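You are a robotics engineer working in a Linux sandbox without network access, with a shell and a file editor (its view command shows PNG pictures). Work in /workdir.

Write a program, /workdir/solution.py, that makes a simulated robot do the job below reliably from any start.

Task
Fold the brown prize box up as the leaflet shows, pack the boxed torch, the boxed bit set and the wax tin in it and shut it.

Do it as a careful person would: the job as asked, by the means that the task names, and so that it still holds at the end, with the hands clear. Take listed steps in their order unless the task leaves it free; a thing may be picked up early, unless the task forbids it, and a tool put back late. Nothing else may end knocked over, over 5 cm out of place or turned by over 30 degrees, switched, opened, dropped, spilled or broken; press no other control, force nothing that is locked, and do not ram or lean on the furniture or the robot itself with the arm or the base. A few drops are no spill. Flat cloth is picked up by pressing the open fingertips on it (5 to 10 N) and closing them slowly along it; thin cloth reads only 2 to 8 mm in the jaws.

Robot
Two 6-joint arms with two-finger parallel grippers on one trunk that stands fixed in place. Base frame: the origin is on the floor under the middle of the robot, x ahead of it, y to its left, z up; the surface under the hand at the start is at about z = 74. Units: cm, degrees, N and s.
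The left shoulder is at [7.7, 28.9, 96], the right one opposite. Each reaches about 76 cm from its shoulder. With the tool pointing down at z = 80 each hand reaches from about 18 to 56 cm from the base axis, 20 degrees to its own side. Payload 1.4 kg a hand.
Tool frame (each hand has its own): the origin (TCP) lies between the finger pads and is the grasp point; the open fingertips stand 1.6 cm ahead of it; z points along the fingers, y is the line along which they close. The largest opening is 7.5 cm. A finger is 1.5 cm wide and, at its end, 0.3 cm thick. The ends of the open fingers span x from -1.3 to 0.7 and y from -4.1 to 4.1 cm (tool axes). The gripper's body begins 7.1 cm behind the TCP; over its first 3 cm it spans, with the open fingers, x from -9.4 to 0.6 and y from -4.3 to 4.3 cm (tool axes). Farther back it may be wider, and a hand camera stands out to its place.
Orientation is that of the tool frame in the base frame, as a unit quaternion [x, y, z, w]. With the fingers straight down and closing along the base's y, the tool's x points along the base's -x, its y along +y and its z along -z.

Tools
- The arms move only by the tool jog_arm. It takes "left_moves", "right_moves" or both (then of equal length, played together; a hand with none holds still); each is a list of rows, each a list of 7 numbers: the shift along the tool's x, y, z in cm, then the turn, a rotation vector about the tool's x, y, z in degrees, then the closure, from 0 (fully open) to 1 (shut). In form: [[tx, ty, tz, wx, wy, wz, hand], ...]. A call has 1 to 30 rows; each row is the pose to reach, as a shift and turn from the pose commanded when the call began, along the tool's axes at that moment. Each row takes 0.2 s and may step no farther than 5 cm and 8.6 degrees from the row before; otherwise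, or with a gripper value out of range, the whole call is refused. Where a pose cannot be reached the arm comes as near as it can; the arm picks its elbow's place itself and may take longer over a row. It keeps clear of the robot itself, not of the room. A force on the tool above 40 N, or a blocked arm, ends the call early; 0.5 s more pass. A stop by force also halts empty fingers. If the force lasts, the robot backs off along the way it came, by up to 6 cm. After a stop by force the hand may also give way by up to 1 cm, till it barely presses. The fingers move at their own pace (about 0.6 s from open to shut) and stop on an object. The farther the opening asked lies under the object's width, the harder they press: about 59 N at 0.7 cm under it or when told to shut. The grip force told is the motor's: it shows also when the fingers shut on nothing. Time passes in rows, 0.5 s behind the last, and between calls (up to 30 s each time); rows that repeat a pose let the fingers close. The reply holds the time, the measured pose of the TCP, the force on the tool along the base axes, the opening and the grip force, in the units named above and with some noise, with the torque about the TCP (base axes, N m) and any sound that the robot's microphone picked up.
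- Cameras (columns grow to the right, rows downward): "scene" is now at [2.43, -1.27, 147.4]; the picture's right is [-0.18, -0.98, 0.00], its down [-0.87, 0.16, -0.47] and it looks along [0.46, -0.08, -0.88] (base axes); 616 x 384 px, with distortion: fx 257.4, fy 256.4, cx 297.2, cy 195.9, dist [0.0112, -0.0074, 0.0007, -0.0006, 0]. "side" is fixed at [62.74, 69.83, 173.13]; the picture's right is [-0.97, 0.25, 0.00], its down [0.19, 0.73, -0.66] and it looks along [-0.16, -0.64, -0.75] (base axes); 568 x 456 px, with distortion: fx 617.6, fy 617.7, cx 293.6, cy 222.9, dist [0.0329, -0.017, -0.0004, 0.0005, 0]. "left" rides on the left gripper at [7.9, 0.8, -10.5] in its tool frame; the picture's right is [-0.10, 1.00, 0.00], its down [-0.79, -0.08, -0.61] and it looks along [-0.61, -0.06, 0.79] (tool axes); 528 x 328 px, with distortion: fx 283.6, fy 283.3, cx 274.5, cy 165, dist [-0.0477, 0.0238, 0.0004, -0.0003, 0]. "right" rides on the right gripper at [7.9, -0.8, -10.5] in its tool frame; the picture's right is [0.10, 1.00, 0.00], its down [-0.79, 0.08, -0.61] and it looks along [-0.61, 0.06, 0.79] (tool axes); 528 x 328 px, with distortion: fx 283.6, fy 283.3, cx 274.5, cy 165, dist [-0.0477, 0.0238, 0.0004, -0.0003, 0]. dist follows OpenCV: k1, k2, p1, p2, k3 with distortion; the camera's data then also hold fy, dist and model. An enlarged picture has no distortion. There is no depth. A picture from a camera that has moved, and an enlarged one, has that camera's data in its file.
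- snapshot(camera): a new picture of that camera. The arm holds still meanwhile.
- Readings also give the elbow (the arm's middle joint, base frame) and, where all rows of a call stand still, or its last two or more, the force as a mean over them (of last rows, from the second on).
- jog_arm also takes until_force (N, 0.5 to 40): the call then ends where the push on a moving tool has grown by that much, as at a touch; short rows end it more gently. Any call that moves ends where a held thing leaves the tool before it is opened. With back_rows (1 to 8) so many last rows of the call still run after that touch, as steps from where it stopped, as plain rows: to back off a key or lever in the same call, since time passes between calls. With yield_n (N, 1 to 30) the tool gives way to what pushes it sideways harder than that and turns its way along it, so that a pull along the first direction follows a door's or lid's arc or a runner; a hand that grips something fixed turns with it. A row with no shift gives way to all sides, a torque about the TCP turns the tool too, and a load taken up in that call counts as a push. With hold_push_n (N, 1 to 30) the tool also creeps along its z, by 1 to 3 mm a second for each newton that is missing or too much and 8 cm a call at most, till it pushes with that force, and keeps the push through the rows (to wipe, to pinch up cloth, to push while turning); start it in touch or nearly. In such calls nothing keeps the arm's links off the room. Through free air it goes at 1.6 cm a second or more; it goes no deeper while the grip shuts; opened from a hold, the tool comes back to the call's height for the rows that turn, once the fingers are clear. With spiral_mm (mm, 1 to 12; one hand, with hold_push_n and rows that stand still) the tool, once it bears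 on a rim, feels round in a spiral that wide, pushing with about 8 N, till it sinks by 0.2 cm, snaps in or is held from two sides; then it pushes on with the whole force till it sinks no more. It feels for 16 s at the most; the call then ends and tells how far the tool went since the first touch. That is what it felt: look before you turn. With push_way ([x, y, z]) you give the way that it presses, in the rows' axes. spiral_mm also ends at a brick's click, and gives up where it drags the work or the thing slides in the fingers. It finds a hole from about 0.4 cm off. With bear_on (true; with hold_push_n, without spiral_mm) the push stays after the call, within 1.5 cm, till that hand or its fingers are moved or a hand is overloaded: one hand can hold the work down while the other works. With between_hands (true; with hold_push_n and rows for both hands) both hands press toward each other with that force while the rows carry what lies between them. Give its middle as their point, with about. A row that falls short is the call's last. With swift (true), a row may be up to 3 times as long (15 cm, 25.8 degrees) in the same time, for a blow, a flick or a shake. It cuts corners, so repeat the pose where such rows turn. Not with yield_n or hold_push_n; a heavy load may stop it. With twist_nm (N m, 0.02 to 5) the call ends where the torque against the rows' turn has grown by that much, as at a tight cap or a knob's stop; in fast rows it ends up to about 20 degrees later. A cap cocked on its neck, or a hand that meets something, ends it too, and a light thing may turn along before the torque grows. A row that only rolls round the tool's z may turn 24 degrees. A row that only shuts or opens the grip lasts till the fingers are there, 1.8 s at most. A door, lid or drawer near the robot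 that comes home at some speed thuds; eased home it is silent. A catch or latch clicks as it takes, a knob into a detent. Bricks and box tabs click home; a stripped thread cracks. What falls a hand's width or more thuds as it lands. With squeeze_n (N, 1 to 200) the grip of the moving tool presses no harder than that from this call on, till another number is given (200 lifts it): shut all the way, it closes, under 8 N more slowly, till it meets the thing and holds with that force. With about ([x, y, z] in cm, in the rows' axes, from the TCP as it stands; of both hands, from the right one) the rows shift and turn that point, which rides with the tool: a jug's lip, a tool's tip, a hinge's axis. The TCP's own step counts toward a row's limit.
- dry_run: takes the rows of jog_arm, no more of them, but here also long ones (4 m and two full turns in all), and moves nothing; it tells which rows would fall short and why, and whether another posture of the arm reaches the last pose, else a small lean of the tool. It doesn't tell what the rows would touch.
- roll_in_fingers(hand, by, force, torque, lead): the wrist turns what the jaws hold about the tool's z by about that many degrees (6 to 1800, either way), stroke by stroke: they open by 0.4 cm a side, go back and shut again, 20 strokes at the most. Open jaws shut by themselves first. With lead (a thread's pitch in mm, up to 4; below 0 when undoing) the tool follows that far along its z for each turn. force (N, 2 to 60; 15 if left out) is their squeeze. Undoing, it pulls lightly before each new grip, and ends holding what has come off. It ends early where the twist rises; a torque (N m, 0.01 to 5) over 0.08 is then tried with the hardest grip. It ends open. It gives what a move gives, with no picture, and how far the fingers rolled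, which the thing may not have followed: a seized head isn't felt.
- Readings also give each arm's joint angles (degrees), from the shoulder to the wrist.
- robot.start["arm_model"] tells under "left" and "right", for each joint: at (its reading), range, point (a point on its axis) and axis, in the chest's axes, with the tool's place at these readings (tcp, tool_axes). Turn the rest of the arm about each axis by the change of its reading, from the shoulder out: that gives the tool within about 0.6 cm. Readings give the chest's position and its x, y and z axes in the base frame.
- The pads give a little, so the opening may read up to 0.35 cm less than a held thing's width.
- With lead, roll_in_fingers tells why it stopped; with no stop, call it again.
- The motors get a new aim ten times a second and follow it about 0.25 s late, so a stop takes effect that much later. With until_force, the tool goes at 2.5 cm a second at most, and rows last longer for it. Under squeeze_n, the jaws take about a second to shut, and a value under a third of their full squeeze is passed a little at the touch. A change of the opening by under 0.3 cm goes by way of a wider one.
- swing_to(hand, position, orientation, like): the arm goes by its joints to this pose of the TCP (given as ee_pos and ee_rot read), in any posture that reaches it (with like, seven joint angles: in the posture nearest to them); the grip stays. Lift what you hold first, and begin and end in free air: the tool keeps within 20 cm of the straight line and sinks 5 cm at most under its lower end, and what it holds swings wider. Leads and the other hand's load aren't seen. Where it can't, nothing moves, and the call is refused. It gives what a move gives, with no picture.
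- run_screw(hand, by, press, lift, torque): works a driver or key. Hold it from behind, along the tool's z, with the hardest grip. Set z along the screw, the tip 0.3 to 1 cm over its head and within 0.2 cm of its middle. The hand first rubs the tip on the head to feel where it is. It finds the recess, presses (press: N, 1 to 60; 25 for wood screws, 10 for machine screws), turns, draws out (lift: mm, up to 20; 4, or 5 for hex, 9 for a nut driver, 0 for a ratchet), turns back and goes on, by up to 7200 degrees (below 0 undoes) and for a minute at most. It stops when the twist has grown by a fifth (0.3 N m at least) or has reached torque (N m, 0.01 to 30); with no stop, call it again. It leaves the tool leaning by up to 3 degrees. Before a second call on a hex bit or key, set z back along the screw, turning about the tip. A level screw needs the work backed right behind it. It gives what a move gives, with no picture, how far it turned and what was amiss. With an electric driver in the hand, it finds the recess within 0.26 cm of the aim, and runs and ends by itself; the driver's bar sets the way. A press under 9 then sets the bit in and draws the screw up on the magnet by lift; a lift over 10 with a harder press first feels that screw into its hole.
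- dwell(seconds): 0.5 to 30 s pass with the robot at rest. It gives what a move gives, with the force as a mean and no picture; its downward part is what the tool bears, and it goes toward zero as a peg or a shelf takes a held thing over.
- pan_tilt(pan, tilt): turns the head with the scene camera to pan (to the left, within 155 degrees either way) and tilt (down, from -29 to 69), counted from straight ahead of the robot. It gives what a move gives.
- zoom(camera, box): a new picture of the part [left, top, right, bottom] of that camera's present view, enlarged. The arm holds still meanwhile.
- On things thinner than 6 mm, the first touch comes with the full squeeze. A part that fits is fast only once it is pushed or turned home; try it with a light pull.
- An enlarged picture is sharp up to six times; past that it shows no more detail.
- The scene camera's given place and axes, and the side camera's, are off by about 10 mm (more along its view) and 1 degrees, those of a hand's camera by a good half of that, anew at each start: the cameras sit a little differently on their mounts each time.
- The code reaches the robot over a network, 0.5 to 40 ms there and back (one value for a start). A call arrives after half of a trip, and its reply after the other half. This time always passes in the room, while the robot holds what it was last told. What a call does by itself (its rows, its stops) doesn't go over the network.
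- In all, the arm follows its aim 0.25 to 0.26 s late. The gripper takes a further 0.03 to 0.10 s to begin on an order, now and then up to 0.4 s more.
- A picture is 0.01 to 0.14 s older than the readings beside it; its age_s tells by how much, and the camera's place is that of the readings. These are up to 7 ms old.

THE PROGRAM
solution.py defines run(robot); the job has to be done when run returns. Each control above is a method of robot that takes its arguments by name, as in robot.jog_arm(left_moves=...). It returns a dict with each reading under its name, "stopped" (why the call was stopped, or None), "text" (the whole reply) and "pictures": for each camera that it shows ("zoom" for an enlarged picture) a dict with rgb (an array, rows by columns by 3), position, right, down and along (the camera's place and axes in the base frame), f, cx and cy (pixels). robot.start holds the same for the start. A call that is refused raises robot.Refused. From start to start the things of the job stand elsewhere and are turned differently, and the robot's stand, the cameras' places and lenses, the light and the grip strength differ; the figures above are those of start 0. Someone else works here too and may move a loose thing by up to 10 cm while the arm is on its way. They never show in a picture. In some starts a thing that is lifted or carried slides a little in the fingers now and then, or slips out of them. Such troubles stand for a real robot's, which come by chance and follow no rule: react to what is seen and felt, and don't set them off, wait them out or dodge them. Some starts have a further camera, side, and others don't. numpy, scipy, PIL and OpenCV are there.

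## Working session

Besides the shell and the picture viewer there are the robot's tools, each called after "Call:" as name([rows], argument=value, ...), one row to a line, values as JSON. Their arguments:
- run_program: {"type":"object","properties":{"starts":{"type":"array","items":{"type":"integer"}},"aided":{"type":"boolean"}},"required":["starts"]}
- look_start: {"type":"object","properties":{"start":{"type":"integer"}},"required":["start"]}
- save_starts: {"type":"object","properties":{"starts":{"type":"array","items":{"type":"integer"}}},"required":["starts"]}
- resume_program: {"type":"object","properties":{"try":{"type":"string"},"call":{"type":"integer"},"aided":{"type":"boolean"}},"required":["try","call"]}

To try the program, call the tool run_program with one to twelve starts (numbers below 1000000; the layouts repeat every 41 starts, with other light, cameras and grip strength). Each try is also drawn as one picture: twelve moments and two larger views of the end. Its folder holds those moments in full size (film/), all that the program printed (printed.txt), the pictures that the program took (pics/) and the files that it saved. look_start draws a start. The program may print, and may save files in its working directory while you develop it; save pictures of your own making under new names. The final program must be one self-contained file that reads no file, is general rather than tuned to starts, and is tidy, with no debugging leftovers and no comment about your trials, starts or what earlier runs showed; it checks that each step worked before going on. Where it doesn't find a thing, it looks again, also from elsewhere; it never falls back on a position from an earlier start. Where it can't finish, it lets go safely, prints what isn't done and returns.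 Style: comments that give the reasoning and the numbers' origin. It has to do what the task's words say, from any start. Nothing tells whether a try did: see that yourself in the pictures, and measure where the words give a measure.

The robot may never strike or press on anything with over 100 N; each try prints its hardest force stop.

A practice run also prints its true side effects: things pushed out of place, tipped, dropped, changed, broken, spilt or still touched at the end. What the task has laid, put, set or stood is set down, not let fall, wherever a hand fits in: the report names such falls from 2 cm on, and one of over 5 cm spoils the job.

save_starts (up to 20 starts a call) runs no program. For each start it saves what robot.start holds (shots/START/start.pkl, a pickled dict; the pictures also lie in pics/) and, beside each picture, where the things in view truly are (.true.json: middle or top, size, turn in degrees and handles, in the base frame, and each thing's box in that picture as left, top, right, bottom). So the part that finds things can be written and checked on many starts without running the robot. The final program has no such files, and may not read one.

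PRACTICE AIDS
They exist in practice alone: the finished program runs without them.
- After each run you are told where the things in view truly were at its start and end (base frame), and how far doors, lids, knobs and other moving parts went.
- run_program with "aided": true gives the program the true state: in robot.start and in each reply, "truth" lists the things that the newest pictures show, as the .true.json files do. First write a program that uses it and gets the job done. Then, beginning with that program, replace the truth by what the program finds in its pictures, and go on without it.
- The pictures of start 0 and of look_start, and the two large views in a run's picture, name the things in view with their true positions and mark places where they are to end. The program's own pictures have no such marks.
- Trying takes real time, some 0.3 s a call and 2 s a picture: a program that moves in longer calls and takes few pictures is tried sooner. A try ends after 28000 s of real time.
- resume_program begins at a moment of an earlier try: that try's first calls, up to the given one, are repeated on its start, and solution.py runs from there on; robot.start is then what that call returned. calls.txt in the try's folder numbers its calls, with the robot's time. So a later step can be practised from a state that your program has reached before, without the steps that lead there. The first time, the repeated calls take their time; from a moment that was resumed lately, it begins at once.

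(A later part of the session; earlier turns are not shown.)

```bash
cd /workdir; cat src/10_geom.py src/20_arm.py src/25_card.py
```

```text
from contextlib import suppress
from itertools import product

import cv2
import numpy as np
from scipy.optimize import least_squares
from scipy.spatial.distance import cdist
from scipy.spatial.transform import Rotation

TABLE = 74.0                    # height of the table top, from the robot's description
HANDS = ("left", "right")


def other(hand):
    return HANDS[hand == "left"]


class Trouble(Exception):
    """A step did not work; the text says which."""


# ------------------------------------------------------------------ geometry

def V(*numbers):
    return np.array(numbers, float)


def unit(v):
    return v / (np.linalg.norm(v, axis=-1, keepdims=True) + 1e-12)


def sin(degrees):
    return np.sin(np.radians(degrees))


def cos(degrees):
    return np.cos(np.radians(degrees))


def atan2(y, x):
    return np.degrees(np.arctan2(y, x))


def wrap(degrees, period=360):
    return (degrees + period / 2) % period - period / 2


def RX(a):
    c, s = cos(a), sin(a)
    return np.array([[1, 0, 0], [0, c, -s], [0, s, c]])


def RY(a):
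    c, s = cos(a), sin(a)
    return np.array([[c, 0, s], [0, 1, 0], [-s, 0, c]])


def RZ(a):
    c, s = cos(a), sin(a)
    return np.array([[c, -s, 0], [s, c, 0], [0, 0, 1]])


def to_rotvec(R):
    return np.degrees(Rotation.from_matrix(R).as_rotvec())


def from_rotvec(w):
    return cv2.Rodrigues(np.radians(w))[0]


class Pose:
    """A rigid placement; `a @ b` chains poses and `a @ points` carries points over."""

    def __init__(self, p=(0, 0, 0), R=np.eye(3)):
        self.p, self.R = np.array(p, float), R

    def __matmul__(self, other):
        if isinstance(other, Pose):
            return Pose(self.p + self.R @ other.p, self.R @ other.R)
        return self.p + np.asarray(other, float) @ self.R.T

    def inv(self):
        return Pose(-self.R.T @ self.p, self.R.T)

    def shifted(self, by):
        return Pose(self.p + by, self.R)

    def nudged(self, x):
        """Shifted by x[:3] and turned about its own origin by the rotation vector x[3:]."""
        return Pose(self.p + x[:3], from_rotvec(x[3:6]) @ self.R)

    def toward(self, other, share):
        return self.nudged(share * np.r_[other.p - self.p, to_rotvec(other.R @ self.R.T)])

    def gap(self, other):
        """Distance and angle to another pose."""
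        return np.linalg.norm(other.p - self.p), np.linalg.norm(to_rotvec(other.R @ self.R.T))

    @property
    def yaw(self):
        return atan2(self.R[1, 0], self.R[0, 0])


def on_table(x, y, yaw):
    return Pose((x, y, TABLE), RZ(yaw))


def tool(facing, lean=0, toward=0):
    """Axes of a hand that points down, with its camera side facing the bearing `facing`
    and its body leant over by `lean` toward the bearing `toward`."""
    return RZ(toward) @ RY(lean) @ RZ(facing - toward) @ np.diag([1.0, -1, -1])


def jacobian(function, x, step=1e-3):
    value = function(x)
    return value, np.array([(function(x + step * e) - value) / step for e in np.eye(len(x))]).T


def robust_fit(residuals, x, rounds=2):
    """Minimise Cauchy-weighted residuals plus |x|^2. Both are counted in standard
    deviations, so x = 0 is the prior guess. Returns x and its covariance."""
    for _ in range(rounds):
        r, J = jacobian(residuals, x)
        step = np.zeros(len(x))
        for _ in range(6):
            weighted = J.T / (1 + (r + J @ step) ** 2)
            information = weighted @ J + np.eye(len(x))
            step = -np.linalg.solve(information, weighted @ r + x)
        x = x + step
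    return x, np.linalg.inv(information)


# ------------------------------------------------------------------ the arms
# Link lengths and joint ranges are those of robot.start["arm_model"]. Joints are counted
# here as: base turn, shoulder, elbow, wrist pitch, wrist yaw, roll.

UPPER_ARM, FOREARM, WRIST_LINK = 26.4, V(24.5, 0, 6.0), 7.4
WRIST_TO_TCP = V(4.4, 0, 16.63)
FOREARM_BEND = atan2(FOREARM[2], FOREARM[0])
TOOL_AXES = np.array([[0, 0, 1.0], [0, 1, 0], [-1, 0, 0]])
# The elbow is kept 8 degrees short of straight, where the arm has no defined posture.
JOINT_RANGE = np.array([[-140, 140], [-88, 118], [FOREARM_BEND + 8, 175], [-88, 88], [-88, 88], [-118, 118]])
# All planning is for the point between the fingertips: 1.6 cm ahead, less what they give.
TIP = Pose((0, 0, 1.45))
FULL_OPENING = 7.5
# Friction leaves each joint this far behind its command, and gear play leaves each link
# this far behind its reading (degrees, measured in free air).
LAG = V(0.2, 0.8, 0.5, 0.5, 0.55, 0.45)
PLAY = V(0.16, 0.05, 0.02, 0.03, 0.05, 0.04)
# Torque per degree that a joint is held off its command (N m, from pressing on the table).
STIFFNESS = np.radians([80, 80, 80, 10, 10, 10])
# Spread of what the calibration finds: joint zeros, shift and tilt of the arm's foot,
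# shift and turn of the camera on the hand, and errors of the two long links.
ARM_SPREAD = np.r_[1, 1, 1, 4, 3, 3, 2, 1, 0.5, 0.5, 1.5, [0.5] * 3, [0.4] * 3, 0.15, 0.15]


def joint_margin(q):
    return min((q - JOINT_RANGE[:, 0]).min(), (JOINT_RANGE[:, 1] - q).min())


class Arm:
    """One arm's kinematics, both as the robot reckons them and as they truly are."""

    def __init__(self, name, reply):
        self.name = name
        self.side = 1 if name == "left" else -1
        self.foot = V(6, 30 * self.side, 96)
        self.parked = V(self.side * 25, -20, 112, 70, 0, 0)       # out of the head camera's way
        self.errors = np.zeros(len(ARM_SPREAD))
        self.heading = np.zeros(6)          # the way each joint last moved, -1 to 1
        self.read(reply)
        self.resync()
        self.asked_opening = self.opening
        self.mount = self.read_pose.inv() @ camera_pose(reply["pictures"][name])

    def read(self, reply):
        turn = Rotation.from_quat(reply[self.name + "_ee_rot"]).as_matrix()
        self.read_pose = Pose(reply[self.name + "_ee_pos"], turn)
        self.q = self.nominal_joints(self.read_pose)
        self.opening = reply[self.name + "_opening"]
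        self.force = V(*reply[self.name + "_force"])

    def resync(self):
        """After a stop the robot takes the measured pose as the commanded one."""
        self.commanded, self.aim = self.read_pose, self.q.copy()
        self.trim, self.push = np.zeros(6), np.zeros(6)

    def links(self, q, stretch=(0, 0)):
        """Shoulder, elbow, wrist joint and wrist centre, the wrist's yaw axis, and the TCP."""
        R = RZ(q[0])
        shoulder = self.foot + 2 * R[:, 0]
        R = R @ RY(q[1])
        elbow = shoulder + (UPPER_ARM + stretch[0]) * R[:, 2]
        R = R @ RY(q[2] - 90)
        wrist = elbow + R @ FOREARM + stretch[1] * R[:, 0]
        R = R @ RY(q[3])
        centre, axis = wrist + WRIST_LINK * R[:, 0], R[:, 2]
        R = R @ RZ(q[4]) @ RX(q[5]) @ TOOL_AXES
        return np.array([shoulder, elbow, wrist, centre]), axis, Pose(centre + R @ WRIST_TO_TCP, R)

    def nominal_pose(self, q):
        return self.links(q)[2]

    def nominal_joints(self, tcp):
        w = tcp @ -WRIST_TO_TCP - self.foot
        turn = atan2(w[1], w[0])
        M = RZ(-turn) @ tcp.R @ TOOL_AXES.T
        pitch = atan2(-M[2, 0], M[0, 0])
        out = np.hypot(w[0], w[1]) - 2 - WRIST_LINK * cos(pitch)
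        up = w[2] + WRIST_LINK * sin(pitch)
        fore = np.linalg.norm(FOREARM)
        bend = np.degrees(np.arccos(np.clip(
            (out ** 2 + up ** 2 - UPPER_ARM ** 2 - fore ** 2) / (2 * UPPER_ARM * fore), -1, 1)))
        shoulder = atan2(out, up) - atan2(fore * sin(bend), UPPER_ARM + fore * cos(bend))
        elbow = bend + FOREARM_BEND
        return V(turn, shoulder, elbow, pitch - shoulder - elbow + 90,
                 atan2(M[1, 0], np.hypot(M[1, 1], M[1, 2])), atan2(-M[1, 2], M[1, 1]))

    def stand(self, errors):
        """From the frame in which the robot reckons this arm to the true one."""
        tilt = from_rotvec(V(errors[9], errors[10], 0))
        return Pose(self.foot + errors[6:9] - tilt @ self.foot, tilt)

    @staticmethod
    def sag(q):
        """How far the hand's weight bends the joints beyond their readings (fitted to pictures)."""
        pitch = q[1] + q[2] + q[3] - 90
        on_pitch = cos(pitch) * (0.95 + 0.53 * cos(q[4])) + 0.08 * sin(pitch)      # N m
        on_yaw = -0.53 * sin(pitch) * sin(q[4])
        return V(0, 0, -0.008 * (q[2] - 85), 0.28 * on_pitch + 0.17 * np.tanh(10 * on_pitch),
                 0.12 * np.tanh(10 * on_yaw), 0)

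    def true_tcp(self, q, errors):
        return self.stand(errors) @ self.links(q + errors[:6] + self.sag(q), errors[17:])[2]

    def true_camera(self, q, errors):
        return self.true_tcp(q, errors) @ self.mount.nudged(errors[11:17])

    def tip_at(self, q):
        return self.true_tcp(q, self.errors) @ TIP

    def joints_for(self, tip):
        """Joint angles that put the fingertips truly at this pose."""
        tcp = self.stand(self.errors).inv() @ tip @ TIP.inv()
        q = self.nominal_joints(tcp)
        q = self.nominal_joints(tcp.shifted(self.links(q)[2].p - self.links(q, self.errors[17:])[2].p))
        return q - self.errors[:6] - self.sag(q - self.errors[:6])

    @property
    def link_angles(self):
        return self.q - PLAY * self.heading

    @property
    def tip(self):
        return self.tip_at(self.link_angles)

    @property
    def target(self):
        return self.tip_at(self.aim)

    def levers(self, q):
        """Joint torques (N m) per unit of force (N) and of torque (N cm) at the fingertips."""
        joints, yaw_axis, tcp = self.links(q + self.errors[:6])
        across = RZ(q[0])[:, 1]
        axes = np.array([V(0, 0, 1), across, across, across, yaw_axis, tcp.R[:, 2]])
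        origins = np.vstack([self.foot, joints, joints[3]])
        return np.c_[np.cross(axes, tcp @ TIP.p - origins), axes] / 100

    @property
    def felt(self):
        """The force that the fingertips exert, from how far the joints are held off their command.
        The soft wrist tells its sideways part to about half a newton."""
        held_off = self.nominal_joints(self.commanded) - self.q
        return np.linalg.lstsq(self.levers(self.q)[:, :3] / (STIFFNESS * LAG)[:, None], held_off / LAG, rcond=None)[0]

    def strain(self, q, push):
        """How far the command must lie beyond q for this push. It is kept within 13 cm and
        21 degrees, since much more makes the robot take the arm for blocked."""
        if not push.any():
            return push
        strain = self.levers(q) @ push / STIFFNESS
        return strain / max(1, *(self.nominal_pose(q).gap(self.nominal_pose(q + strain)) / V(13, 21)))

    def lead(self, q, push):
        """Take q as the next aim and return the pose to command for it, with friction allowed
        for and so that the fingertips exert `push` (force and torque) there."""
        self.heading = np.clip(self.heading + (q - self.aim) / 0.1, -1, 1)
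        self.aim, self.push = q, push
        return self.nominal_pose(q + (LAG + PLAY) * self.heading + self.trim + self.strain(q, push))



# ------------------------------------------------------------------ the box
# Box frame: origin on the table under the middle of the box's floor, y toward the front
# wall, x toward the side that lies farther from the robot. Sizes were measured on
# rectified pictures of the flat blank.

CARD = 0.3


class Panel:
    """A stiff piece of the blank. Its frame lies in the middle of its crease, with x toward
    the panel that it hangs on, y along the crease and z out of the box's inner face."""

    def __init__(self, parent, corners):
        """`corners` go round the flat panel, from one end of its crease to the other."""
        corners = np.c_[corners, np.full(len(corners), CARD / 2)]
        along = corners[-1] - corners[0]
        self.parent = parent
        self.flat = Pose(corners[0] + along / 2, RZ(atan2(along[1], along[0]) + 90))
        if (self.flat.inv() @ corners)[:, 0].mean() > 0:
            self.flat, corners = self.flat @ Pose(R=RZ(180)), corners[::-1]
        self.corners = self.flat.inv() @ corners
        self.low, self.high = self.corners.min(0), self.corners.max(0)
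        self.length = -np.interp(0, -self.corners[:, 1].round(3), self.corners[:, 0])


def whole(*half):
    return list(half) + [(-x, y) for x, y in half[::-1]]


PANELS = {
    "floor": Panel(None, whole((8.66, -7.66), (8.66, 7.67))),
    "front wall": Panel("floor", whole((8.8, 7.67), (8.8, 11.76))),
    "wall top": Panel("front wall", whole((8.46, 11.76), (8.4, 12.45))),
    "inner wall": Panel("wall top", whole((8.4, 12.45), (8.06, 16.21), (6.62, 16.21), (6.3, 16.51),
                                          (3.3, 16.51), (3.0, 16.21))),
    "back wall": Panel("floor", whole((8.66, -7.66), (8.66, -11.76))),
    "lid": Panel("back wall", whole((8.26, -11.76), (8.26, -26.12))),
    "lid flap": Panel("lid", whole((7.68, -26.12), (6.5, -29.28)))}
SIDES = {"near": -1, "far": 1}
for _side, _sign in SIDES.items():
    for _name, _parent, _corners in [
            ("side", "floor", [(8.66, 7.33), (12.7, 7.33), (12.7, -7.33), (8.66, -7.33)]),
            ("front ear", _side + " side", [(9.02, 7.33), (9.02, 12.52), (11.52, 12.52), (12.51, 10.52), (12.51, 7.33)]),
            ("back ear", _side + " side", [(9.02, -7.33), (9.02, -12.18), (11.5, -12.18), (12.51, -10.22),
                                           (12.51, -7.33)]),
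            ("wing", "lid", [(8.25, -12.38), (9.33, -12.82), (10.13, -13.62), (10.83, -14.73), (11.46, -16.05),
                             (11.46, -24.1), (8.25, -25.33)])]:
        PANELS[_side + " " + _name] = Panel(_parent, np.array(_corners) * (_sign, 1))


class Card:
    """Where the box lies and how far each crease is folded (0 is flat)."""

    def __init__(self, pose, angles=None):
        self.pose, self.angles = pose, {**dict.fromkeys(PANELS, 0.0), **(angles or {})}
        self.crease, self.frame = {}, {}        # a panel's frame before and after its own fold
        carried = {None: pose}
        for name, panel in PANELS.items():
            self.crease[name] = carried[panel.parent] @ panel.flat
            self.frame[name] = self.crease[name] @ Pose(R=RY(self.angles[name]))
            carried[name] = self.frame[name] @ panel.flat.inv()

    def bent(self, angles):
        return Card(self.pose, {**self.angles, **angles})

    @property
    def corners(self):
        return np.vstack([self.frame[name] @ panel.corners for name, panel in PANELS.items()])

    def distance(self, points, names=PANELS):
        """From each point to the nearest of these panels."""
        nearest = np.full(len(points), 99.0)
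        for name in names:
            local = (points - self.frame[name].p) @ self.frame[name].R
            outside = local - np.clip(local, PANELS[name].low, PANELS[name].high)
            nearest = np.minimum(nearest, np.sqrt((outside ** 2).sum(1)) - CARD / 2)
        return nearest



class Item:
    """A thing to pack: its length, width and height, its hue in degrees, and the pose of its middle."""

    def __init__(self, name, size, hue, pose=None):
        self.name, self.size, self.hue, self.pose = name, V(*size), hue, pose
        self.round = size[0] == size[1]
        ring = np.arange(0, 360, 15) if self.round else V(45, 135, 225, 315)
        self.rim = np.c_[cos(ring), sin(ring), 0 * ring] * self.size / (2 if self.round else np.sqrt(2))
        self.radius = np.linalg.norm(self.rim[0])

    def at(self, pose):
        return Item(self.name, self.size, self.hue, pose)

    def distance(self, points):
        local = abs(self.pose.inv() @ points)
        if self.round:
            local = np.c_[np.hypot(local[:, 0], local[:, 1]), 0 * local[:, 1], local[:, 2]]
        return np.linalg.norm(np.maximum(local - self.size / 2, 0), axis=1)


ITEMS = [Item("boxed torch", (9.8, 3.2, 2.6), 220), Item("boxed bit set", (6.6, 4.2, 2.0), 0),
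         Item("wax tin", (4.7, 4.7, 2.0), 130)]
```

```bash
cd /workdir; cat src/30_vision.py src/40_rig.py
```

```text
# ------------------------------------------------------------------ the blank
# Box frame: origin on the table under the middle of the box's floor, y toward the front
# wall, x toward the side that lies farther from the robot. Sizes were measured on
# rectified pictures of the flat blank.

CARD = 0.3
HALF_OUTLINE = [
    (3.0, 16.21), (3.3, 16.51), (6.3, 16.51), (6.62, 16.21), (8.06, 16.21), (8.46, 11.76), (8.8, 11.76),
    (8.8, 7.67), (9.02, 7.33), (9.02, 12.52), (11.52, 12.52), (12.51, 10.52), (12.51, 7.33), (12.7, 7.33),
    (12.7, -7.33), (12.51, -7.33), (12.51, -10.22), (11.5, -12.18), (9.02, -12.18), (9.02, -7.33),
    (8.66, -7.66), (8.66, -11.76), (8.26, -11.76), (8.26, -12.38), (9.33, -12.82), (10.13, -13.62),
    (10.83, -14.73), (11.46, -16.05), (11.46, -24.1), (8.26, -25.33), (8.26, -26.12), (7.68, -26.12),
    (6.5, -29.28)]
OUTLINE = np.array(HALF_OUTLINE + [(-x, y) for x, y in HALF_OUTLINE[::-1]])
SLOTS = [np.array([(a, 6.68), (b, 6.68), (b, 7.13), (a, 7.13)]) for a, b in ((2.95, 6.68), (-6.68, -2.95))]


def edge_points(polygons, height):
    """Points every half centimetre along clockwise outlines, with their outward normals."""
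    points, normals = [], []
    for polygon in polygons:
        for a, b in zip(polygon, np.roll(polygon, -1, 0)):
            length, along = np.linalg.norm(b - a), unit(b - a)
            if length > 1:
                for s in np.linspace(0.3, length - 0.3, max(2, int(2 * length))):
                    points.append([*(a + s * along), height])
                    normals.append([-along[1], along[0], 0])
    return np.array(points), np.array(normals)


def blank_edges():
    """The flat blank's edges, less the slits beside the ears, which are too narrow to show."""
    points, normals = edge_points([OUTLINE] + SLOTS, CARD)
    slit = (abs(abs(points[:, 0]) - 8.85) < 0.25) & (abs(normals[:, 0]) > 0.99)
    return points[~slit], normals[~slit]


BLANK_POINTS, BLANK_NORMALS = blank_edges()


# ------------------------------------------------------------------ pictures

def camera_pose(picture):
    u, _, vt = np.linalg.svd(np.c_[picture["right"], picture["down"], picture["along"]])
    return Pose(picture["position"], u @ vt)


def sample(image, uv):
    uv = np.clip(uv, -5000, 5000).astype(np.float32)
    flat = uv.reshape(len(uv), -1, 2)
    values = cv2.remap(image, flat[..., 0], flat[..., 1], cv2.INTER_LINEAR, borderMode=cv2.BORDER_REPLICATE)
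    return values.reshape(uv.shape[:-1] + image.shape[2:])


class View:
    """A picture with its lens and the best known pose of its camera."""

    def __init__(self, picture, pose):
        self.rgb, self.pose = picture["rgb"], pose
        self.focal = V(picture["f"], picture.get("fy", picture["f"]))
        self.centre = V(picture["cx"], picture["cy"]) - 0.5      # given from the first pixel's corner
        self.dist = V(*picture.get("dist", [0] * 5))
        self.smooth = cv2.GaussianBlur(self.rgb.astype(np.float32), (0, 0), 0.7)
        # The table and walls are grey, which tells the camera's colour cast. Red less blue
        # is then near zero on table, shadows and the black hands alike, and high on card.
        pixels = cv2.blur(self.smooth, (5, 5))[::3, ::3].reshape(-1, 3)
        pixels = pixels[(pixels.min(1) > 45) & (pixels.max(1) < 250)]
        ratio = pixels[:, 0] / pixels[:, 2]
        ratio = ratio[(ratio > 0.55) & (ratio < 1.8)]
        self.cast = np.percentile(ratio, 25) if len(ratio) > 50 else 1.2
        self.brown = self.smooth[..., 0] - np.float32(self.cast) * self.smooth[..., 2]
        dark = (cv2.blur(self.rgb, (5, 5)).max(2) < 32).astype(np.uint8)
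        self.hidden = cv2.dilate(cv2.morphologyEx(dark, cv2.MORPH_OPEN, np.ones((7, 7))), np.ones((11, 11)))

    def project(self, points, pose=None):
        d = (pose or self.pose).inv() @ points
        x, y = np.moveaxis(d[..., :2] / np.maximum(d[..., 2:], 1e-3), -1, 0)
        k1, k2, p1, p2, k3 = self.dist
        r = np.minimum(x * x + y * y, 2.5)          # the lens formula folds back far outside the picture
        gain = 1 + r * (k1 + r * (k2 + r * k3))
        bent = np.stack([x * gain + 2 * p1 * x * y + p2 * (r + 2 * x * x),
                         y * gain + 2 * p2 * x * y + p1 * (r + 2 * y * y)], -1)
        return self.centre + self.focal * bent

    def ground(self, uv, height):
        """Where the rays through these pixels meet the level `height`."""
        flat = ((np.array(uv, float) - self.centre) / self.focal).reshape(-1, 1, 2)
        flat = cv2.undistortPoints(flat, np.eye(3), self.dist)[:, 0]
        rays = np.c_[flat, np.ones(len(flat))] @ self.pose.R.T
        return self.pose.p + rays * (height - self.pose.p[2]) / rays[:, 2:]

    def holds(self, uv, border=4):
        return ((uv > border) & (uv < V(*self.rgb.shape[1::-1]) - 1 - border)).all(-1)

    def card_edges(self, points, normals, reach, pose=None):
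        """Search up to `reach` pixels across each expected edge for the place where card ends.
        Returns the pixels, the search directions and which of them were found."""
        uv = self.project(points, pose)
        along = self.project(points + 0.05 * np.cross(normals, V(0, 0, 1)), pose) - uv
        across = unit(np.c_[along[:, 1], -along[:, 0]])
        across *= np.sign(((self.project(points + 0.05 * normals, pose) - uv) * across).sum(1))[:, None]
        steps = np.arange(-reach - 3, reach + 3.01, 0.5)
        profile = sample(self.brown, uv[:, None] + steps[:, None] * across[:, None])
        drop = profile[:, 4:-8] - profile[:, 8:-4]
        inside, outside = profile[:, 1:-11], profile[:, 11:-1]
        score = np.where((inside > 10) & (outside < 0.45 * inside), drop / (np.abs(inside) + 10), 0)
        i, last = np.arange(len(uv)), score.shape[1] - 2
        j = np.clip(score.argmax(1), 1, last)
        found = score[i, j] > 0.15
        for _ in range(3):          # climb to the steepest point of the edge
            j = np.clip(j - 1 + np.argmax([drop[i, j - 1], drop[i, j], drop[i, j + 1]], 0), 1, last)
        a, b, c = drop[i, j - 1], drop[i, j], drop[i, j + 1]
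        offset = steps[6 + j] + 0.5 * np.clip(0.5 * (a - c) / np.minimum(a - 2 * b + c, -1e-6), -1, 1)
        uv = uv + (offset[:, None] - 0.1) * across          # blur widens bright things by 0.1 pixel
        return uv, across, found & self.holds(uv) & (sample(self.hidden, uv) == 0)

    def locate(self, blank, spread, reaches):
        """Find the camera's pose from the flat blank. Returns the pose and the matched edges
        as (points, pixels, directions)."""
        points, normals = blank @ BLANK_POINTS, BLANK_NORMALS @ blank.R.T
        scale, x = np.repeat(spread, 3), np.zeros(6)
        for reach in reaches:
            uv, across, ok = self.card_edges(points, normals, reach, self.pose.nudged(x * scale))
            edges = points[ok], uv[ok], across[ok]
            noise = max(0.5, reach / 6)
            x, _ = robust_fit(lambda y: self.misfit(edges, self.pose.nudged(y * scale)) / noise, x)
        pose = self.pose.nudged(x * scale)
        close = abs(self.misfit(edges, pose)) < 1.0
        return pose, tuple(part[close] for part in edges)

    def misfit(self, edges, pose):
        points, uv, across = edges
        return ((self.project(points, pose) - uv) * across).sum(1)


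MAP_CELL = 0.5
MAP_X, MAP_Y = np.arange(-5, 95, MAP_CELL), np.arange(-90, 70, MAP_CELL)


def search_blank(view):
    """The flat blank's rough pose and how well it matches (1 at best): its outline, with a
    margin of bare table, is slid and turned over a map of the table's brown places."""
    grid = np.stack([*np.meshgrid(MAP_X, MAP_Y), np.full((len(MAP_Y), len(MAP_X)), TABLE + CARD)], -1)
    uv = view.project(grid)
    red, brown = sample(view.smooth[..., 0], uv), sample(view.brown, uv)
    evidence = (np.where((brown > 0.25 * red) & (red > 30), 1, -1) * view.holds(uv, 0)).astype(np.float32)
    middle, half = V(0, -6.4, 0), 58
    best = -1, None
    for yaw in range(-180, 180, 4):
        shape = np.zeros((2 * half + 1, 2 * half + 1), np.float32)
        corners = (OUTLINE - middle[:2]) @ RZ(yaw)[:2, :2].T / MAP_CELL + half
        cv2.fillPoly(shape, [np.round(corners * 8).astype(np.int32)], 1, shift=3)
        margin = cv2.dilate(shape, cv2.getStructuringElement(cv2.MORPH_ELLIPSE, (9, 9))) - shape
        match = cv2.filter2D(evidence, -1, 0.6 * shape / shape.sum() - 0.4 * margin / margin.sum())
        _, score, _, (column, row) = cv2.minMaxLoc(match)
        if score > best[0]:
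            best = score, on_table(MAP_X[column], MAP_Y[row], yaw) @ Pose(-middle)
    return best


# ------------------------------------------------------------------ moving

# Balls (x, y, z, radius) about the fingertips that cover a hand, measured on pictures:
# first both fingers, then camera, stalk, motor, plug and the plate that carries the fingers.
FINGER = [(0, -0.4, 0.4), (0, -1.5, 0.55), (-1.3, -1.5, 0.55), (0, -3, 0.6), (-1.4, -3, 0.6), (-2.8, -3, 0.6),
          (-0.3, -5, 0.9), (-2.5, -5, 0.8), (-4.8, -5, 0.7), (-0.6, -7.3, 1.3), (-4, -7.3, 1.2), (-8.3, -7.4, 1.2)]
FINGER_BALLS = 2 * len(FINGER)
HAND_BALLS = np.array(
    [(x, side * (radius - 0.25), z, radius) for side in (-1, 1) for x, z, radius in FINGER]
    + [(7.9, 0, -12.4, 2.1), (4.5, 0, -13, 1.0), (1.5, 0, -13.5, 1.0), (-4.4, 0, -12.5, 3.2), (-4.4, 0, -16, 3.2),
       (-8.3, 0, -12.3, 2.2)] + [(x, y, -9.5, 1.7) for x in (-0.6, -4.4, -8.2) for y in (-3.1, 0, 3.1)])
ARM_GAP = 3.0       # the robot, reckoning without the calibration, refuses to bring its arms nearer
ROW_LIMIT = V(4.9, 8.5)


def arm_balls(arm, q, opening):
    """Balls that cover hand, wrist and forearm."""
    joints, axis, tcp = arm.links(q + arm.errors[:6])
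    hand = HAND_BALLS[:, :3].copy()
    hand[:FINGER_BALLS, 1] += np.sign(hand[:FINGER_BALLS, 1]) * opening / 2
    centres = [(tcp @ TIP) @ hand, [joints[3], joints[3] + 4.5 * axis, joints[3] + 7 * axis],
               np.linspace(joints[2], joints[1], 7)]
    return np.c_[arm.stand(arm.errors) @ np.vstack(centres), np.r_[HAND_BALLS[:, 3], [3.4] * 3, [3.8] * 7]]


def stop(pose, opening=None, force=(0, 0, 0), at=None):
    """A place on a path: fingertip pose, opening, and the force to exert at the point `at`."""
    arm = np.zeros(3) if at is None else at - pose.p
    return pose, opening, np.r_[force, np.cross(arm, force)]


def in_step(paths):
    """The hands' paths row by row, the shorter one drawn out so that they end together."""
    count = max(len(path) for path in paths.values())
    return [{hand: path[k * len(path) // count] for hand, path in paths.items()} for k in range(count)]


class Rig:
    """The robot, moved and seen in true coordinates."""

    def __init__(self, robot):
        self.robot = robot
        self.arms = {hand: Arm(hand, robot.start) for hand in HANDS}
        self.lenses = {name: View(picture, camera_pose(picture)) for name, picture in robot.start["pictures"].items()}
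        self.head_fix = Pose()          # from the head camera's given pose to its true one
        self.heard = []

    def take(self, reply):
        for arm in self.arms.values():
            arm.read(reply)
        self.heard += [line for line in reply["text"].split("\n") if "sound" in line or "heard" in line]

    def play(self, paths, **options):
        """Run joint paths {hand: [(joints, opening, push), ...]} together, a row each. Returns why
        the robot stopped or fell short, or None."""
        if min(joint_margin(q) for path in paths.values() for q, *_ in path) < 1.0:
            raise Trouble("a pose is out of reach")
        rows = [{hand: (self.arms[hand].commanded, None) for hand in paths}]
        for aims in in_step(paths):
            last = rows[-1]
            row = {hand: (self.arms[hand].lead(q, push), opening) for hand, (q, opening, push) in aims.items()}
            parts = int(np.max([last[hand][0].gap(row[hand][0]) / ROW_LIMIT for hand in paths])) + 1
            rows += [{hand: (last[hand][0].toward(pose, share), opening) for hand, (pose, opening) in row.items()}
                     for share in np.arange(1, parts + 1) / parts]
        for first in range(1, len(rows), 30):
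            moves = {}
            for hand in paths:
                arm = self.arms[hand]
                start, steps = arm.commanded.inv(), []
                for row in rows[first:first + 30]:
                    arm.commanded, arm.asked_opening = row[hand]
                    step = start @ arm.commanded
                    steps.append([*step.p, *to_rotvec(step.R), np.clip(1 - arm.asked_opening / FULL_OPENING, 0, 1)])
                moves[hand + "_moves"] = np.array(steps).tolist()
            reply = self.robot.jog_arm(**moves, **options)
            self.take(reply)
            why = reply["stopped"] or ("out of reach" if "out of reach" in reply["text"] else None)
            if why:
                for hand in paths:
                    self.arms[hand].resync()
                return why
        return None

    def line(self, hand, stops, speed=10):
        """A joint path along straight lines through fingertip poses, at `speed` cm/s.
        Bare poses will do as stops."""
        arm = self.arms[hand]
        here, opening, push, path = arm.target, arm.asked_opening, arm.push, []
        for place in stops:
            there, wanted, load = stop(place) if isinstance(place, Pose) else place
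            wanted = opening if wanted is None else wanted
            distance, angle = here.gap(there)
            distance = max(distance, abs(wanted - opening) / 2)
            rows = int(max(distance / min(0.2 * speed, 3), angle / min(6, 1.5 * speed),
                           abs(load - push)[:3].max() / 3.6)) + 1
            for share in np.arange(1, rows + 1) / rows:
                path.append((arm.joints_for(here.toward(there, share)), opening + share * (wanted - opening),
                             push + share * (load - push)))
            here, opening, push = there, wanted, load
        return path

    def through(self, hand, postures, opening):
        """A path through these joint angles on which all joints turn evenly, easing in and out."""
        arm, path = self.arms[hand], []
        for start, end in zip([arm.aim] + postures, postures):
            poses = [arm.nominal_pose(q) for q in np.linspace(start, end, 5)]
            distance, angle = np.max([a.gap(b) for a, b in zip(poses, poses[1:])], 0) * 4
            rows = int(max(distance / 4.2, angle / 7.2)) + 1
            for share in np.minimum((np.arange(rows + 1) + 0.4) / rows, 1):
                path.append((start + share * (end - start), opening, np.zeros(6)))
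        return path

    def arc(self, hand, there, opening=None):
        arm = self.arms[hand]
        return self.through(hand, [arm.joints_for(there)], arm.asked_opening if opening is None else opening)

    def run(self, paths, **options):
        why = self.play(paths, **options)
        if why:
            raise Trouble("a move was stopped (%s)" % why)

    def go(self, hand, *stops, speed=10, **options):
        self.run({hand: self.line(hand, stops, speed)}, **options)

    def wait(self, seconds):
        self.take(self.robot.dwell(seconds=seconds))

    def settle(self, *hands, tolerance=0.1):
        """Trim the command until the hands, in free air, are where they should be."""
        for _ in range(3):
            off = [self.arms[hand] for hand in hands
                   if self.arms[hand].tip.gap(self.arms[hand].target)[0] > tolerance]
            if not off:
                return
            for arm in off:
                miss = arm.aim - arm.link_angles
                overshot = (miss * arm.heading < 0) & (abs(miss) > 0.12)
                arm.heading = np.where(overshot, np.sign(miss), arm.heading)
                arm.trim = np.clip(arm.trim + np.where(overshot, 0, miss), -1, 1)
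            self.play({arm.name: [(arm.aim, arm.asked_opening, arm.push)] for arm in off})

    def hand_view(self, hand):
        arm = self.arms[hand]
        picture = self.robot.snapshot(camera=hand)["pictures"][hand]
        return View(picture, arm.true_camera(arm.link_angles, arm.errors))

    def head_view(self, points=None, margin=3):
        """The head camera's whole picture, or the part with these points and a margin, enlarged."""
        if points is None:
            picture = self.robot.snapshot(camera="scene")["pictures"]["scene"]
            self.lenses["scene"] = View(picture, camera_pose(picture))
        else:
            lens = self.lenses["scene"]
            pose, size = self.head_fix @ lens.pose, V(*lens.rgb.shape[1::-1])
            uv = lens.project(points, pose)
            extent = np.ptp(uv, axis=0) + 2 * margin * lens.focal / (pose.inv() @ points)[:, 2].mean()
            half = size / 2 * np.clip((extent / size).max(), 1 / 6, 1)
            centre = np.clip((uv.min(0) + uv.max(0)) / 2, half, size - half)
            picture = self.robot.zoom(camera="scene", box=np.r_[centre - half, centre + half].tolist())["pictures"]["zoom"]
        return View(picture, self.head_fix @ camera_pose(picture))
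```

```bash
cd /workdir; cat src/50_survey.py src/60_plan.py
```

```text
# ------------------------------------------------------------------ survey and calibration

class Survey(Rig):
    """Finds the blank and uses it as a target to calibrate the head camera and both arms."""

    def park(self, *hands):
        """Lift the hands and swing them out of the head camera's view of the work."""
        for hand in hands:
            arm = self.arms[hand]
            self.play({hand: self.arc(hand, arm.tip_at(V(arm.side * 10, -5, 105, 70, 0, 0)))})

    def find_blank(self):
        self.park(*HANDS)
        pan, _ = self.robot.start["head pan, tilt"]
        for turn in (0, -30, 30, -60, 60):
            self.robot.pan_tilt(pan=pan + turn, tilt=58)
            score, self.box = search_blank(self.head_view())
            if score > 0.6:
                break
        else:
            raise Trouble("the flat box was not found")
        view = self.head_view(Card(self.box).corners, 6)
        pose, _ = view.locate(self.box, (2, 2), (24, 12, 6, 3, 3))
        self.head_fix = pose @ view.pose.inv()

    def calibration_poses(self, arm, count):
        """Hand poses over the blank that show it well and differ as much as possible."""
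        lens, chance, options = self.lenses[arm.name], np.random.default_rng(0), []
        points = self.box @ BLANK_POINTS
        for _ in range(4000):
            a = chance.uniform(-1, 1, 6)
            place = self.box @ (V(0, -3, 13) + a[:3] * V(12, 20, 5))
            bearing = atan2(*(arm.foot - place)[1::-1])
            pose = Pose(place, RZ(bearing) @ RX(40 * a[3]) @ tool(110 * a[4], 20 + 35 * a[5]))
            q = arm.joints_for(pose)
            if joint_margin(q) < 8:
                continue
            uv = lens.project(points, arm.true_camera(q, arm.errors))
            seen = lens.holds(uv, 25) & (uv[:, 1] < 0.62 * lens.rgb.shape[0])        # the fingers fill the rest
            if min((abs(BLANK_NORMALS[seen, :2]) > 0.7).sum(0)) < 30:
                continue
            if self.clear_of_room(arm, q, 4):
                options.append(q)
        if len(options) < count:
            raise Trouble("the blank is out of the %s hand's reach" % arm.name)
        options = np.array(options)
        scaled = options / options.std(0)
        chosen = [np.linalg.norm(scaled - scaled.mean(0), axis=1).argmin()]
        while len(chosen) < count:
            chosen.append(np.linalg.norm(scaled[:, None] - scaled[chosen], axis=2).min(1).argmax())
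        tour = [chosen.pop(0)]
        while chosen:
            tour.append(min(chosen, key=lambda k: abs(options[k] - options[tour[-1]]).max()))
            chosen.remove(tour[-1])
        return options[tour]

    def clear_of_room(self, arm, q, height):
        balls = arm_balls(arm, q, FULL_OPENING)
        centres, radii = balls[:, :3], balls[:, 3]
        local = self.box.inv() @ centres
        low = centres[:, 2] - radii < 93
        return ((local[:, 2] - radii).min() > height and (local[:, 0] + radii - 0.3 * local[:, 2]).max() < 12
                and (centres[:, 0] - radii)[low].min(initial=99) > 18)

    def calibrate(self, hand):
        arm, shots = self.arms[hand], []
        for q in self.calibration_poses(arm, 12):
            path = self.arc(hand, arm.tip_at(q), FULL_OPENING)
            self.play({hand: path + path[-1:] * 2})
            view = self.hand_view(hand)
            _, edges = view.locate(self.box, (1.5, 4), (40, 30, 20, 12, 6, 3, 3))
            if len(edges[0]) > 50:
                shots.append((view, edges, arm.link_angles))
                self.fit_arm(arm, shots)
        self.park(hand)
        self.shots = shots

    @staticmethod
    def fit_arm(arm, shots):
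        def residuals(x):
            return np.concatenate([view.misfit(edges, arm.true_camera(q, x * ARM_SPREAD))
                                   for view, edges, q in shots]) / 6
        x, _ = robust_fit(residuals, arm.errors / ARM_SPREAD, 3)
        arm.errors = x * ARM_SPREAD
        print(arm.name, len(shots[-1][1][0]), (6 * residuals(x)).std().round(2), end="; ")



# ------------------------------------------------------------------ choosing how to reach

HOLD_FORCE = 16         # a crease resists with 3 to 5 N; this pins the box against that
TABLE_FRICTION = 0.4
SINK = 0.35             # a pressing hand aims this much too low, so that it has landed before it pushes
FLOOR_SPOTS = np.array([(x, y, CARD) for x in (-4.5, 0, 4.5) for y in (-4, 3)])


def finger_edges(opening):
    """Points on the outer edges of both fingers, about the fingertips."""
    back = np.arange(0, 7.7, 0.1)
    thick = opening / 2 + np.interp(back, (0, 3, 7.7), (0.15, 0.75, 2.4))
    return np.vstack([np.c_[x, side * thick, -back] for x in (0.55 + 0 * back, -0.55 - back) for side in (-1, 1)])


def lifted(pose):
    """A pose raised so that the lower corner of the fingertips comes where their middle was."""
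    return pose.shifted(V(0, 0, 0.55 * abs(pose.R[2, 0])))


def up(place, height):
    return stop(place[0].shifted(V(0, 0, height)), place[1])


def apart(a, b):
    """The least distance between two sets of balls."""
    return (cdist(a[:, :3], b[:, :3]) - a[:, 3:] - b[:, 3]).min()


class Stroke:
    """One way for a hand to do something: its stops, the box's state at each, and a rating.
    The other hand is at work beside it for the first `shared` stops."""

    def __init__(self, hand, stops, cards, cost=0.0, detail=None, shared=None):
        self.hand, self.stops, self.cards, self.cost, self.detail = hand, stops, cards, cost, detail
        self.shared = shared or len(stops)
        self.score, self.balls = -np.inf, None


class Planner(Survey):
    def room_gap(self, balls):
        """The least distance of these balls to the robot's mounting plate and to the leaflet,
        which leans back by about 25 degrees."""
        centres, radii = balls[:, :3], balls[:, 3]
        plate = np.hypot(np.maximum(centres[:, 0] - 11.5, 0), np.maximum(centres[:, 2] - 97, 0))
        local = self.backdrop.inv() @ centres
        return (np.minimum(plate, 0.4 * local[:, 2] - local[:, 0]) - radii).min()

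    def gaps(self, balls, card, touched=()):
        """From each ball to the nearest panel or item, other than those named."""
        gaps = card.distance(balls[:, :3], [name for name in PANELS if name not in touched])
        for item in self.items:
            if item.pose and item.name not in touched:
                gaps = np.minimum(gaps, item.distance(balls[:, :3]))
        return gaps - balls[:, 3]

    def rate(self, stroke, touched):
        """Score a stroke that can be done: 1 less its cost if it has room everywhere.
        Only the fingers may come near the things named in `touched`."""
        arm = self.arms[stroke.hand]
        keys = np.unique(np.r_[1, stroke.shared - 1, np.linspace(0, len(stroke.stops) - 1, 7).round()].astype(int))
        joints, score, swept = [], 1.0, []
        for k in keys:
            pose, _, push = stroke.stops[k]
            q = arm.joints_for(pose)
            score = min(score, (min(joint_margin(q), joint_margin(q + arm.strain(q, push))) - 2) / 6)
            if score < 0:
                return stroke
            joints.append(q)
        for k, q in zip(keys, joints):
            balls, card = arm_balls(arm, q, stroke.stops[k][1]), stroke.cards[k]
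            body = balls[FINGER_BALLS:]
            score = min(score, self.gaps(balls, card, touched).min() / 0.6, self.gaps(body, card).min() / 1.2,
                        (body[:, 2] - body[:, 3] - TABLE - 2).min() / 1.2, self.room_gap(balls) / 1.5)
            if score < 0:
                return stroke
            swept += [balls] * int(k < stroke.shared)
        stroke.score, stroke.balls = score - stroke.cost, np.vstack(swept)
        return stroke

    def ranked(self, strokes, touched, what, enough=40):
        """The strokes that can be done, best first. The search ends once enough have full room."""
        good = []
        for stroke in sorted(strokes, key=lambda stroke: stroke.cost):
            if self.rate(stroke, touched).balls is not None:
                good.append(stroke)
                enough -= stroke.score + stroke.cost > 0.999
                if not enough:
                    break
        if not good:
            raise Trouble("no hand can reach the " + what)
        return sorted(good, key=lambda stroke: -stroke.score)

    def attitudes(self, hand, place):
        """Hand axes worth trying at a place, each with a small cost for leaning."""
        arm = self.arms[hand]
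        bearing = atan2(*(arm.foot - place)[1::-1])
        leans = [(0, 0), (50, 0)] + list(product((18, 36), (-80, -40, 0, 40, 80)))
        for (lean, toward), facing in product(leans, range(-100, 101, 25)):
            R = RZ(bearing) @ tool(facing, lean, toward)
            if joint_margin(arm.joints_for(Pose(place, R))) > 4:
                yield R, lean / 300

    def holds(self, hand, cards, spots, force=HOLD_FORCE):
        """Ways to press shut fingers on one of these spots while the box goes through these states."""
        strokes = []
        for spot in spots:
            places = [card.pose @ spot - V(0, 0, SINK) for card in cards]
            drag = TABLE_FRICTION * unit(places[-1] - places[0])
            for R, cost in self.attitudes(hand, places[0] + V(0, 0, 6)):
                stops = [stop(lifted(Pose(place, R)), 0, force * (drag * (k > 0) - V(0, 0, 1)))
                         for k, place in enumerate(places)]
                strokes.append(Stroke(hand, [up(stops[0], 6), *stops, up(stops[-1], 6)],
                                      [cards[0], *cards, cards[-1]], cost))
        touched = [name for name in PANELS if cards[0].distance(cards[0].pose @ spots, [name]).min() < 0.2]
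        touched += [item.name for item in self.items if item.distance(cards[0].pose @ spots).min() < 0.2]
        return self.ranked(strokes, touched, "box")

    @staticmethod
    def best_pair(strokes, holds):
        best = -np.inf, None, None
        for stroke, hold in product(strokes, holds):
            if stroke.hand != hold.hand and min(stroke.score, hold.score) > best[0]:
                room = (apart(stroke.balls, hold.balls) - ARM_GAP) / 3
                if room > max(0, best[0]):
                    best = min(stroke.score, hold.score, room), stroke, hold
        return best

    def begin_pinned(self, strokes, spots=FLOOR_SPOTS):
        """Choose among ranked strokes, pin the box with the other hand and go to the stroke's start."""
        cards = [strokes[0].cards[k] for k in np.linspace(0, strokes[0].shared - 1, 5).astype(int)]
        best = -np.inf, None, None
        for hand in dict.fromkeys(stroke.hand for stroke in strokes):
            if best[0] < 0.6:
                with suppress(Trouble):
                    best = max(best, self.best_pair(strokes, self.holds(other(hand), cards, spots)), key=lambda b: b[0])
        _, stroke, hold = best
        if stroke is None:
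            raise Trouble("the hands have no room to work together")
        self.noted(best)
        self.travel({hold.hand: hold.stops[0], stroke.hand: stroke.stops[0]})
        self.pin(hold)
        return stroke, hold

    def pin(self, *holds):
        self.run({hold.hand: self.line(hold.hand, [up(hold.stops[1], 1.2), up(hold.stops[1], 0), up(hold.stops[1], 0),
                                                   hold.stops[1]], 8) for hold in holds})

    def unpin(self, *holds):
        self.run({hold.hand: self.line(hold.hand, [up(hold.stops[-2], 0), hold.stops[-1]]) for hold in holds})

    def route(self, hand, place, mate_joints):
        """A path through free air to a stop, round whatever is in the way."""
        arm = self.arms[hand]
        opening = max(place[1], arm.asked_opening)
        mate = arm_balls(self.arms[other(hand)], mate_joints, FULL_OPENING)

        def room(q):
            balls = arm_balls(arm, q, opening)
            return min(self.gaps(balls, self.card).min(), (balls[:, 2] - balls[:, 3]).min() - TABLE - 4,
                       self.room_gap(balls), apart(balls, mate) - ARM_GAP + 1, joint_margin(q))

        start, end = arm.aim, arm.joints_for(place[0])
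        needed = min(2.0, room(start) - 0.1, room(end) - 0.1)
        chance, vias = np.random.default_rng(0), []
        for attempt in range(300):
            path = self.through(hand, vias + [end], place[1])
            if all(room(q) > needed for q, *_ in path):
                return path
            shares = sorted(chance.uniform(0, 1, 1 + attempt % 2))
            pull = chance.uniform(0.1, min(1, 0.3 + attempt / 20), 6)
            vias = [(1 - pull) * (start + share * (end - start)) + pull * arm.parked for share in shares]
        raise Trouble("there is no free way for the %s hand" % hand)

    def travel(self, places):
        """Bring hands to their stops, together if they keep clear of each other that way."""
        joints, paths = {hand: arm.q for hand, arm in self.arms.items()}, {}
        for hand, place in places.items():
            paths[hand] = self.route(hand, place, joints[other(hand)])
            joints[hand] = paths[hand][-1][0]
        if len(paths) == 2 and all(apart(*(arm_balls(self.arms[hand], *aims[hand][:2]) for hand in HANDS)) > ARM_GAP + 1
                                   for aims in in_step(paths)):
            return self.run(paths)
        for hand, path in paths.items():
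            self.run({hand: path})

    def rest(self, *hands):
        self.travel({hand: stop(arm.tip_at(arm.parked), arm.asked_opening) for hand, arm in self.arms.items()
                     if hand in hands and abs(arm.aim - arm.parked).max() > 3})
```

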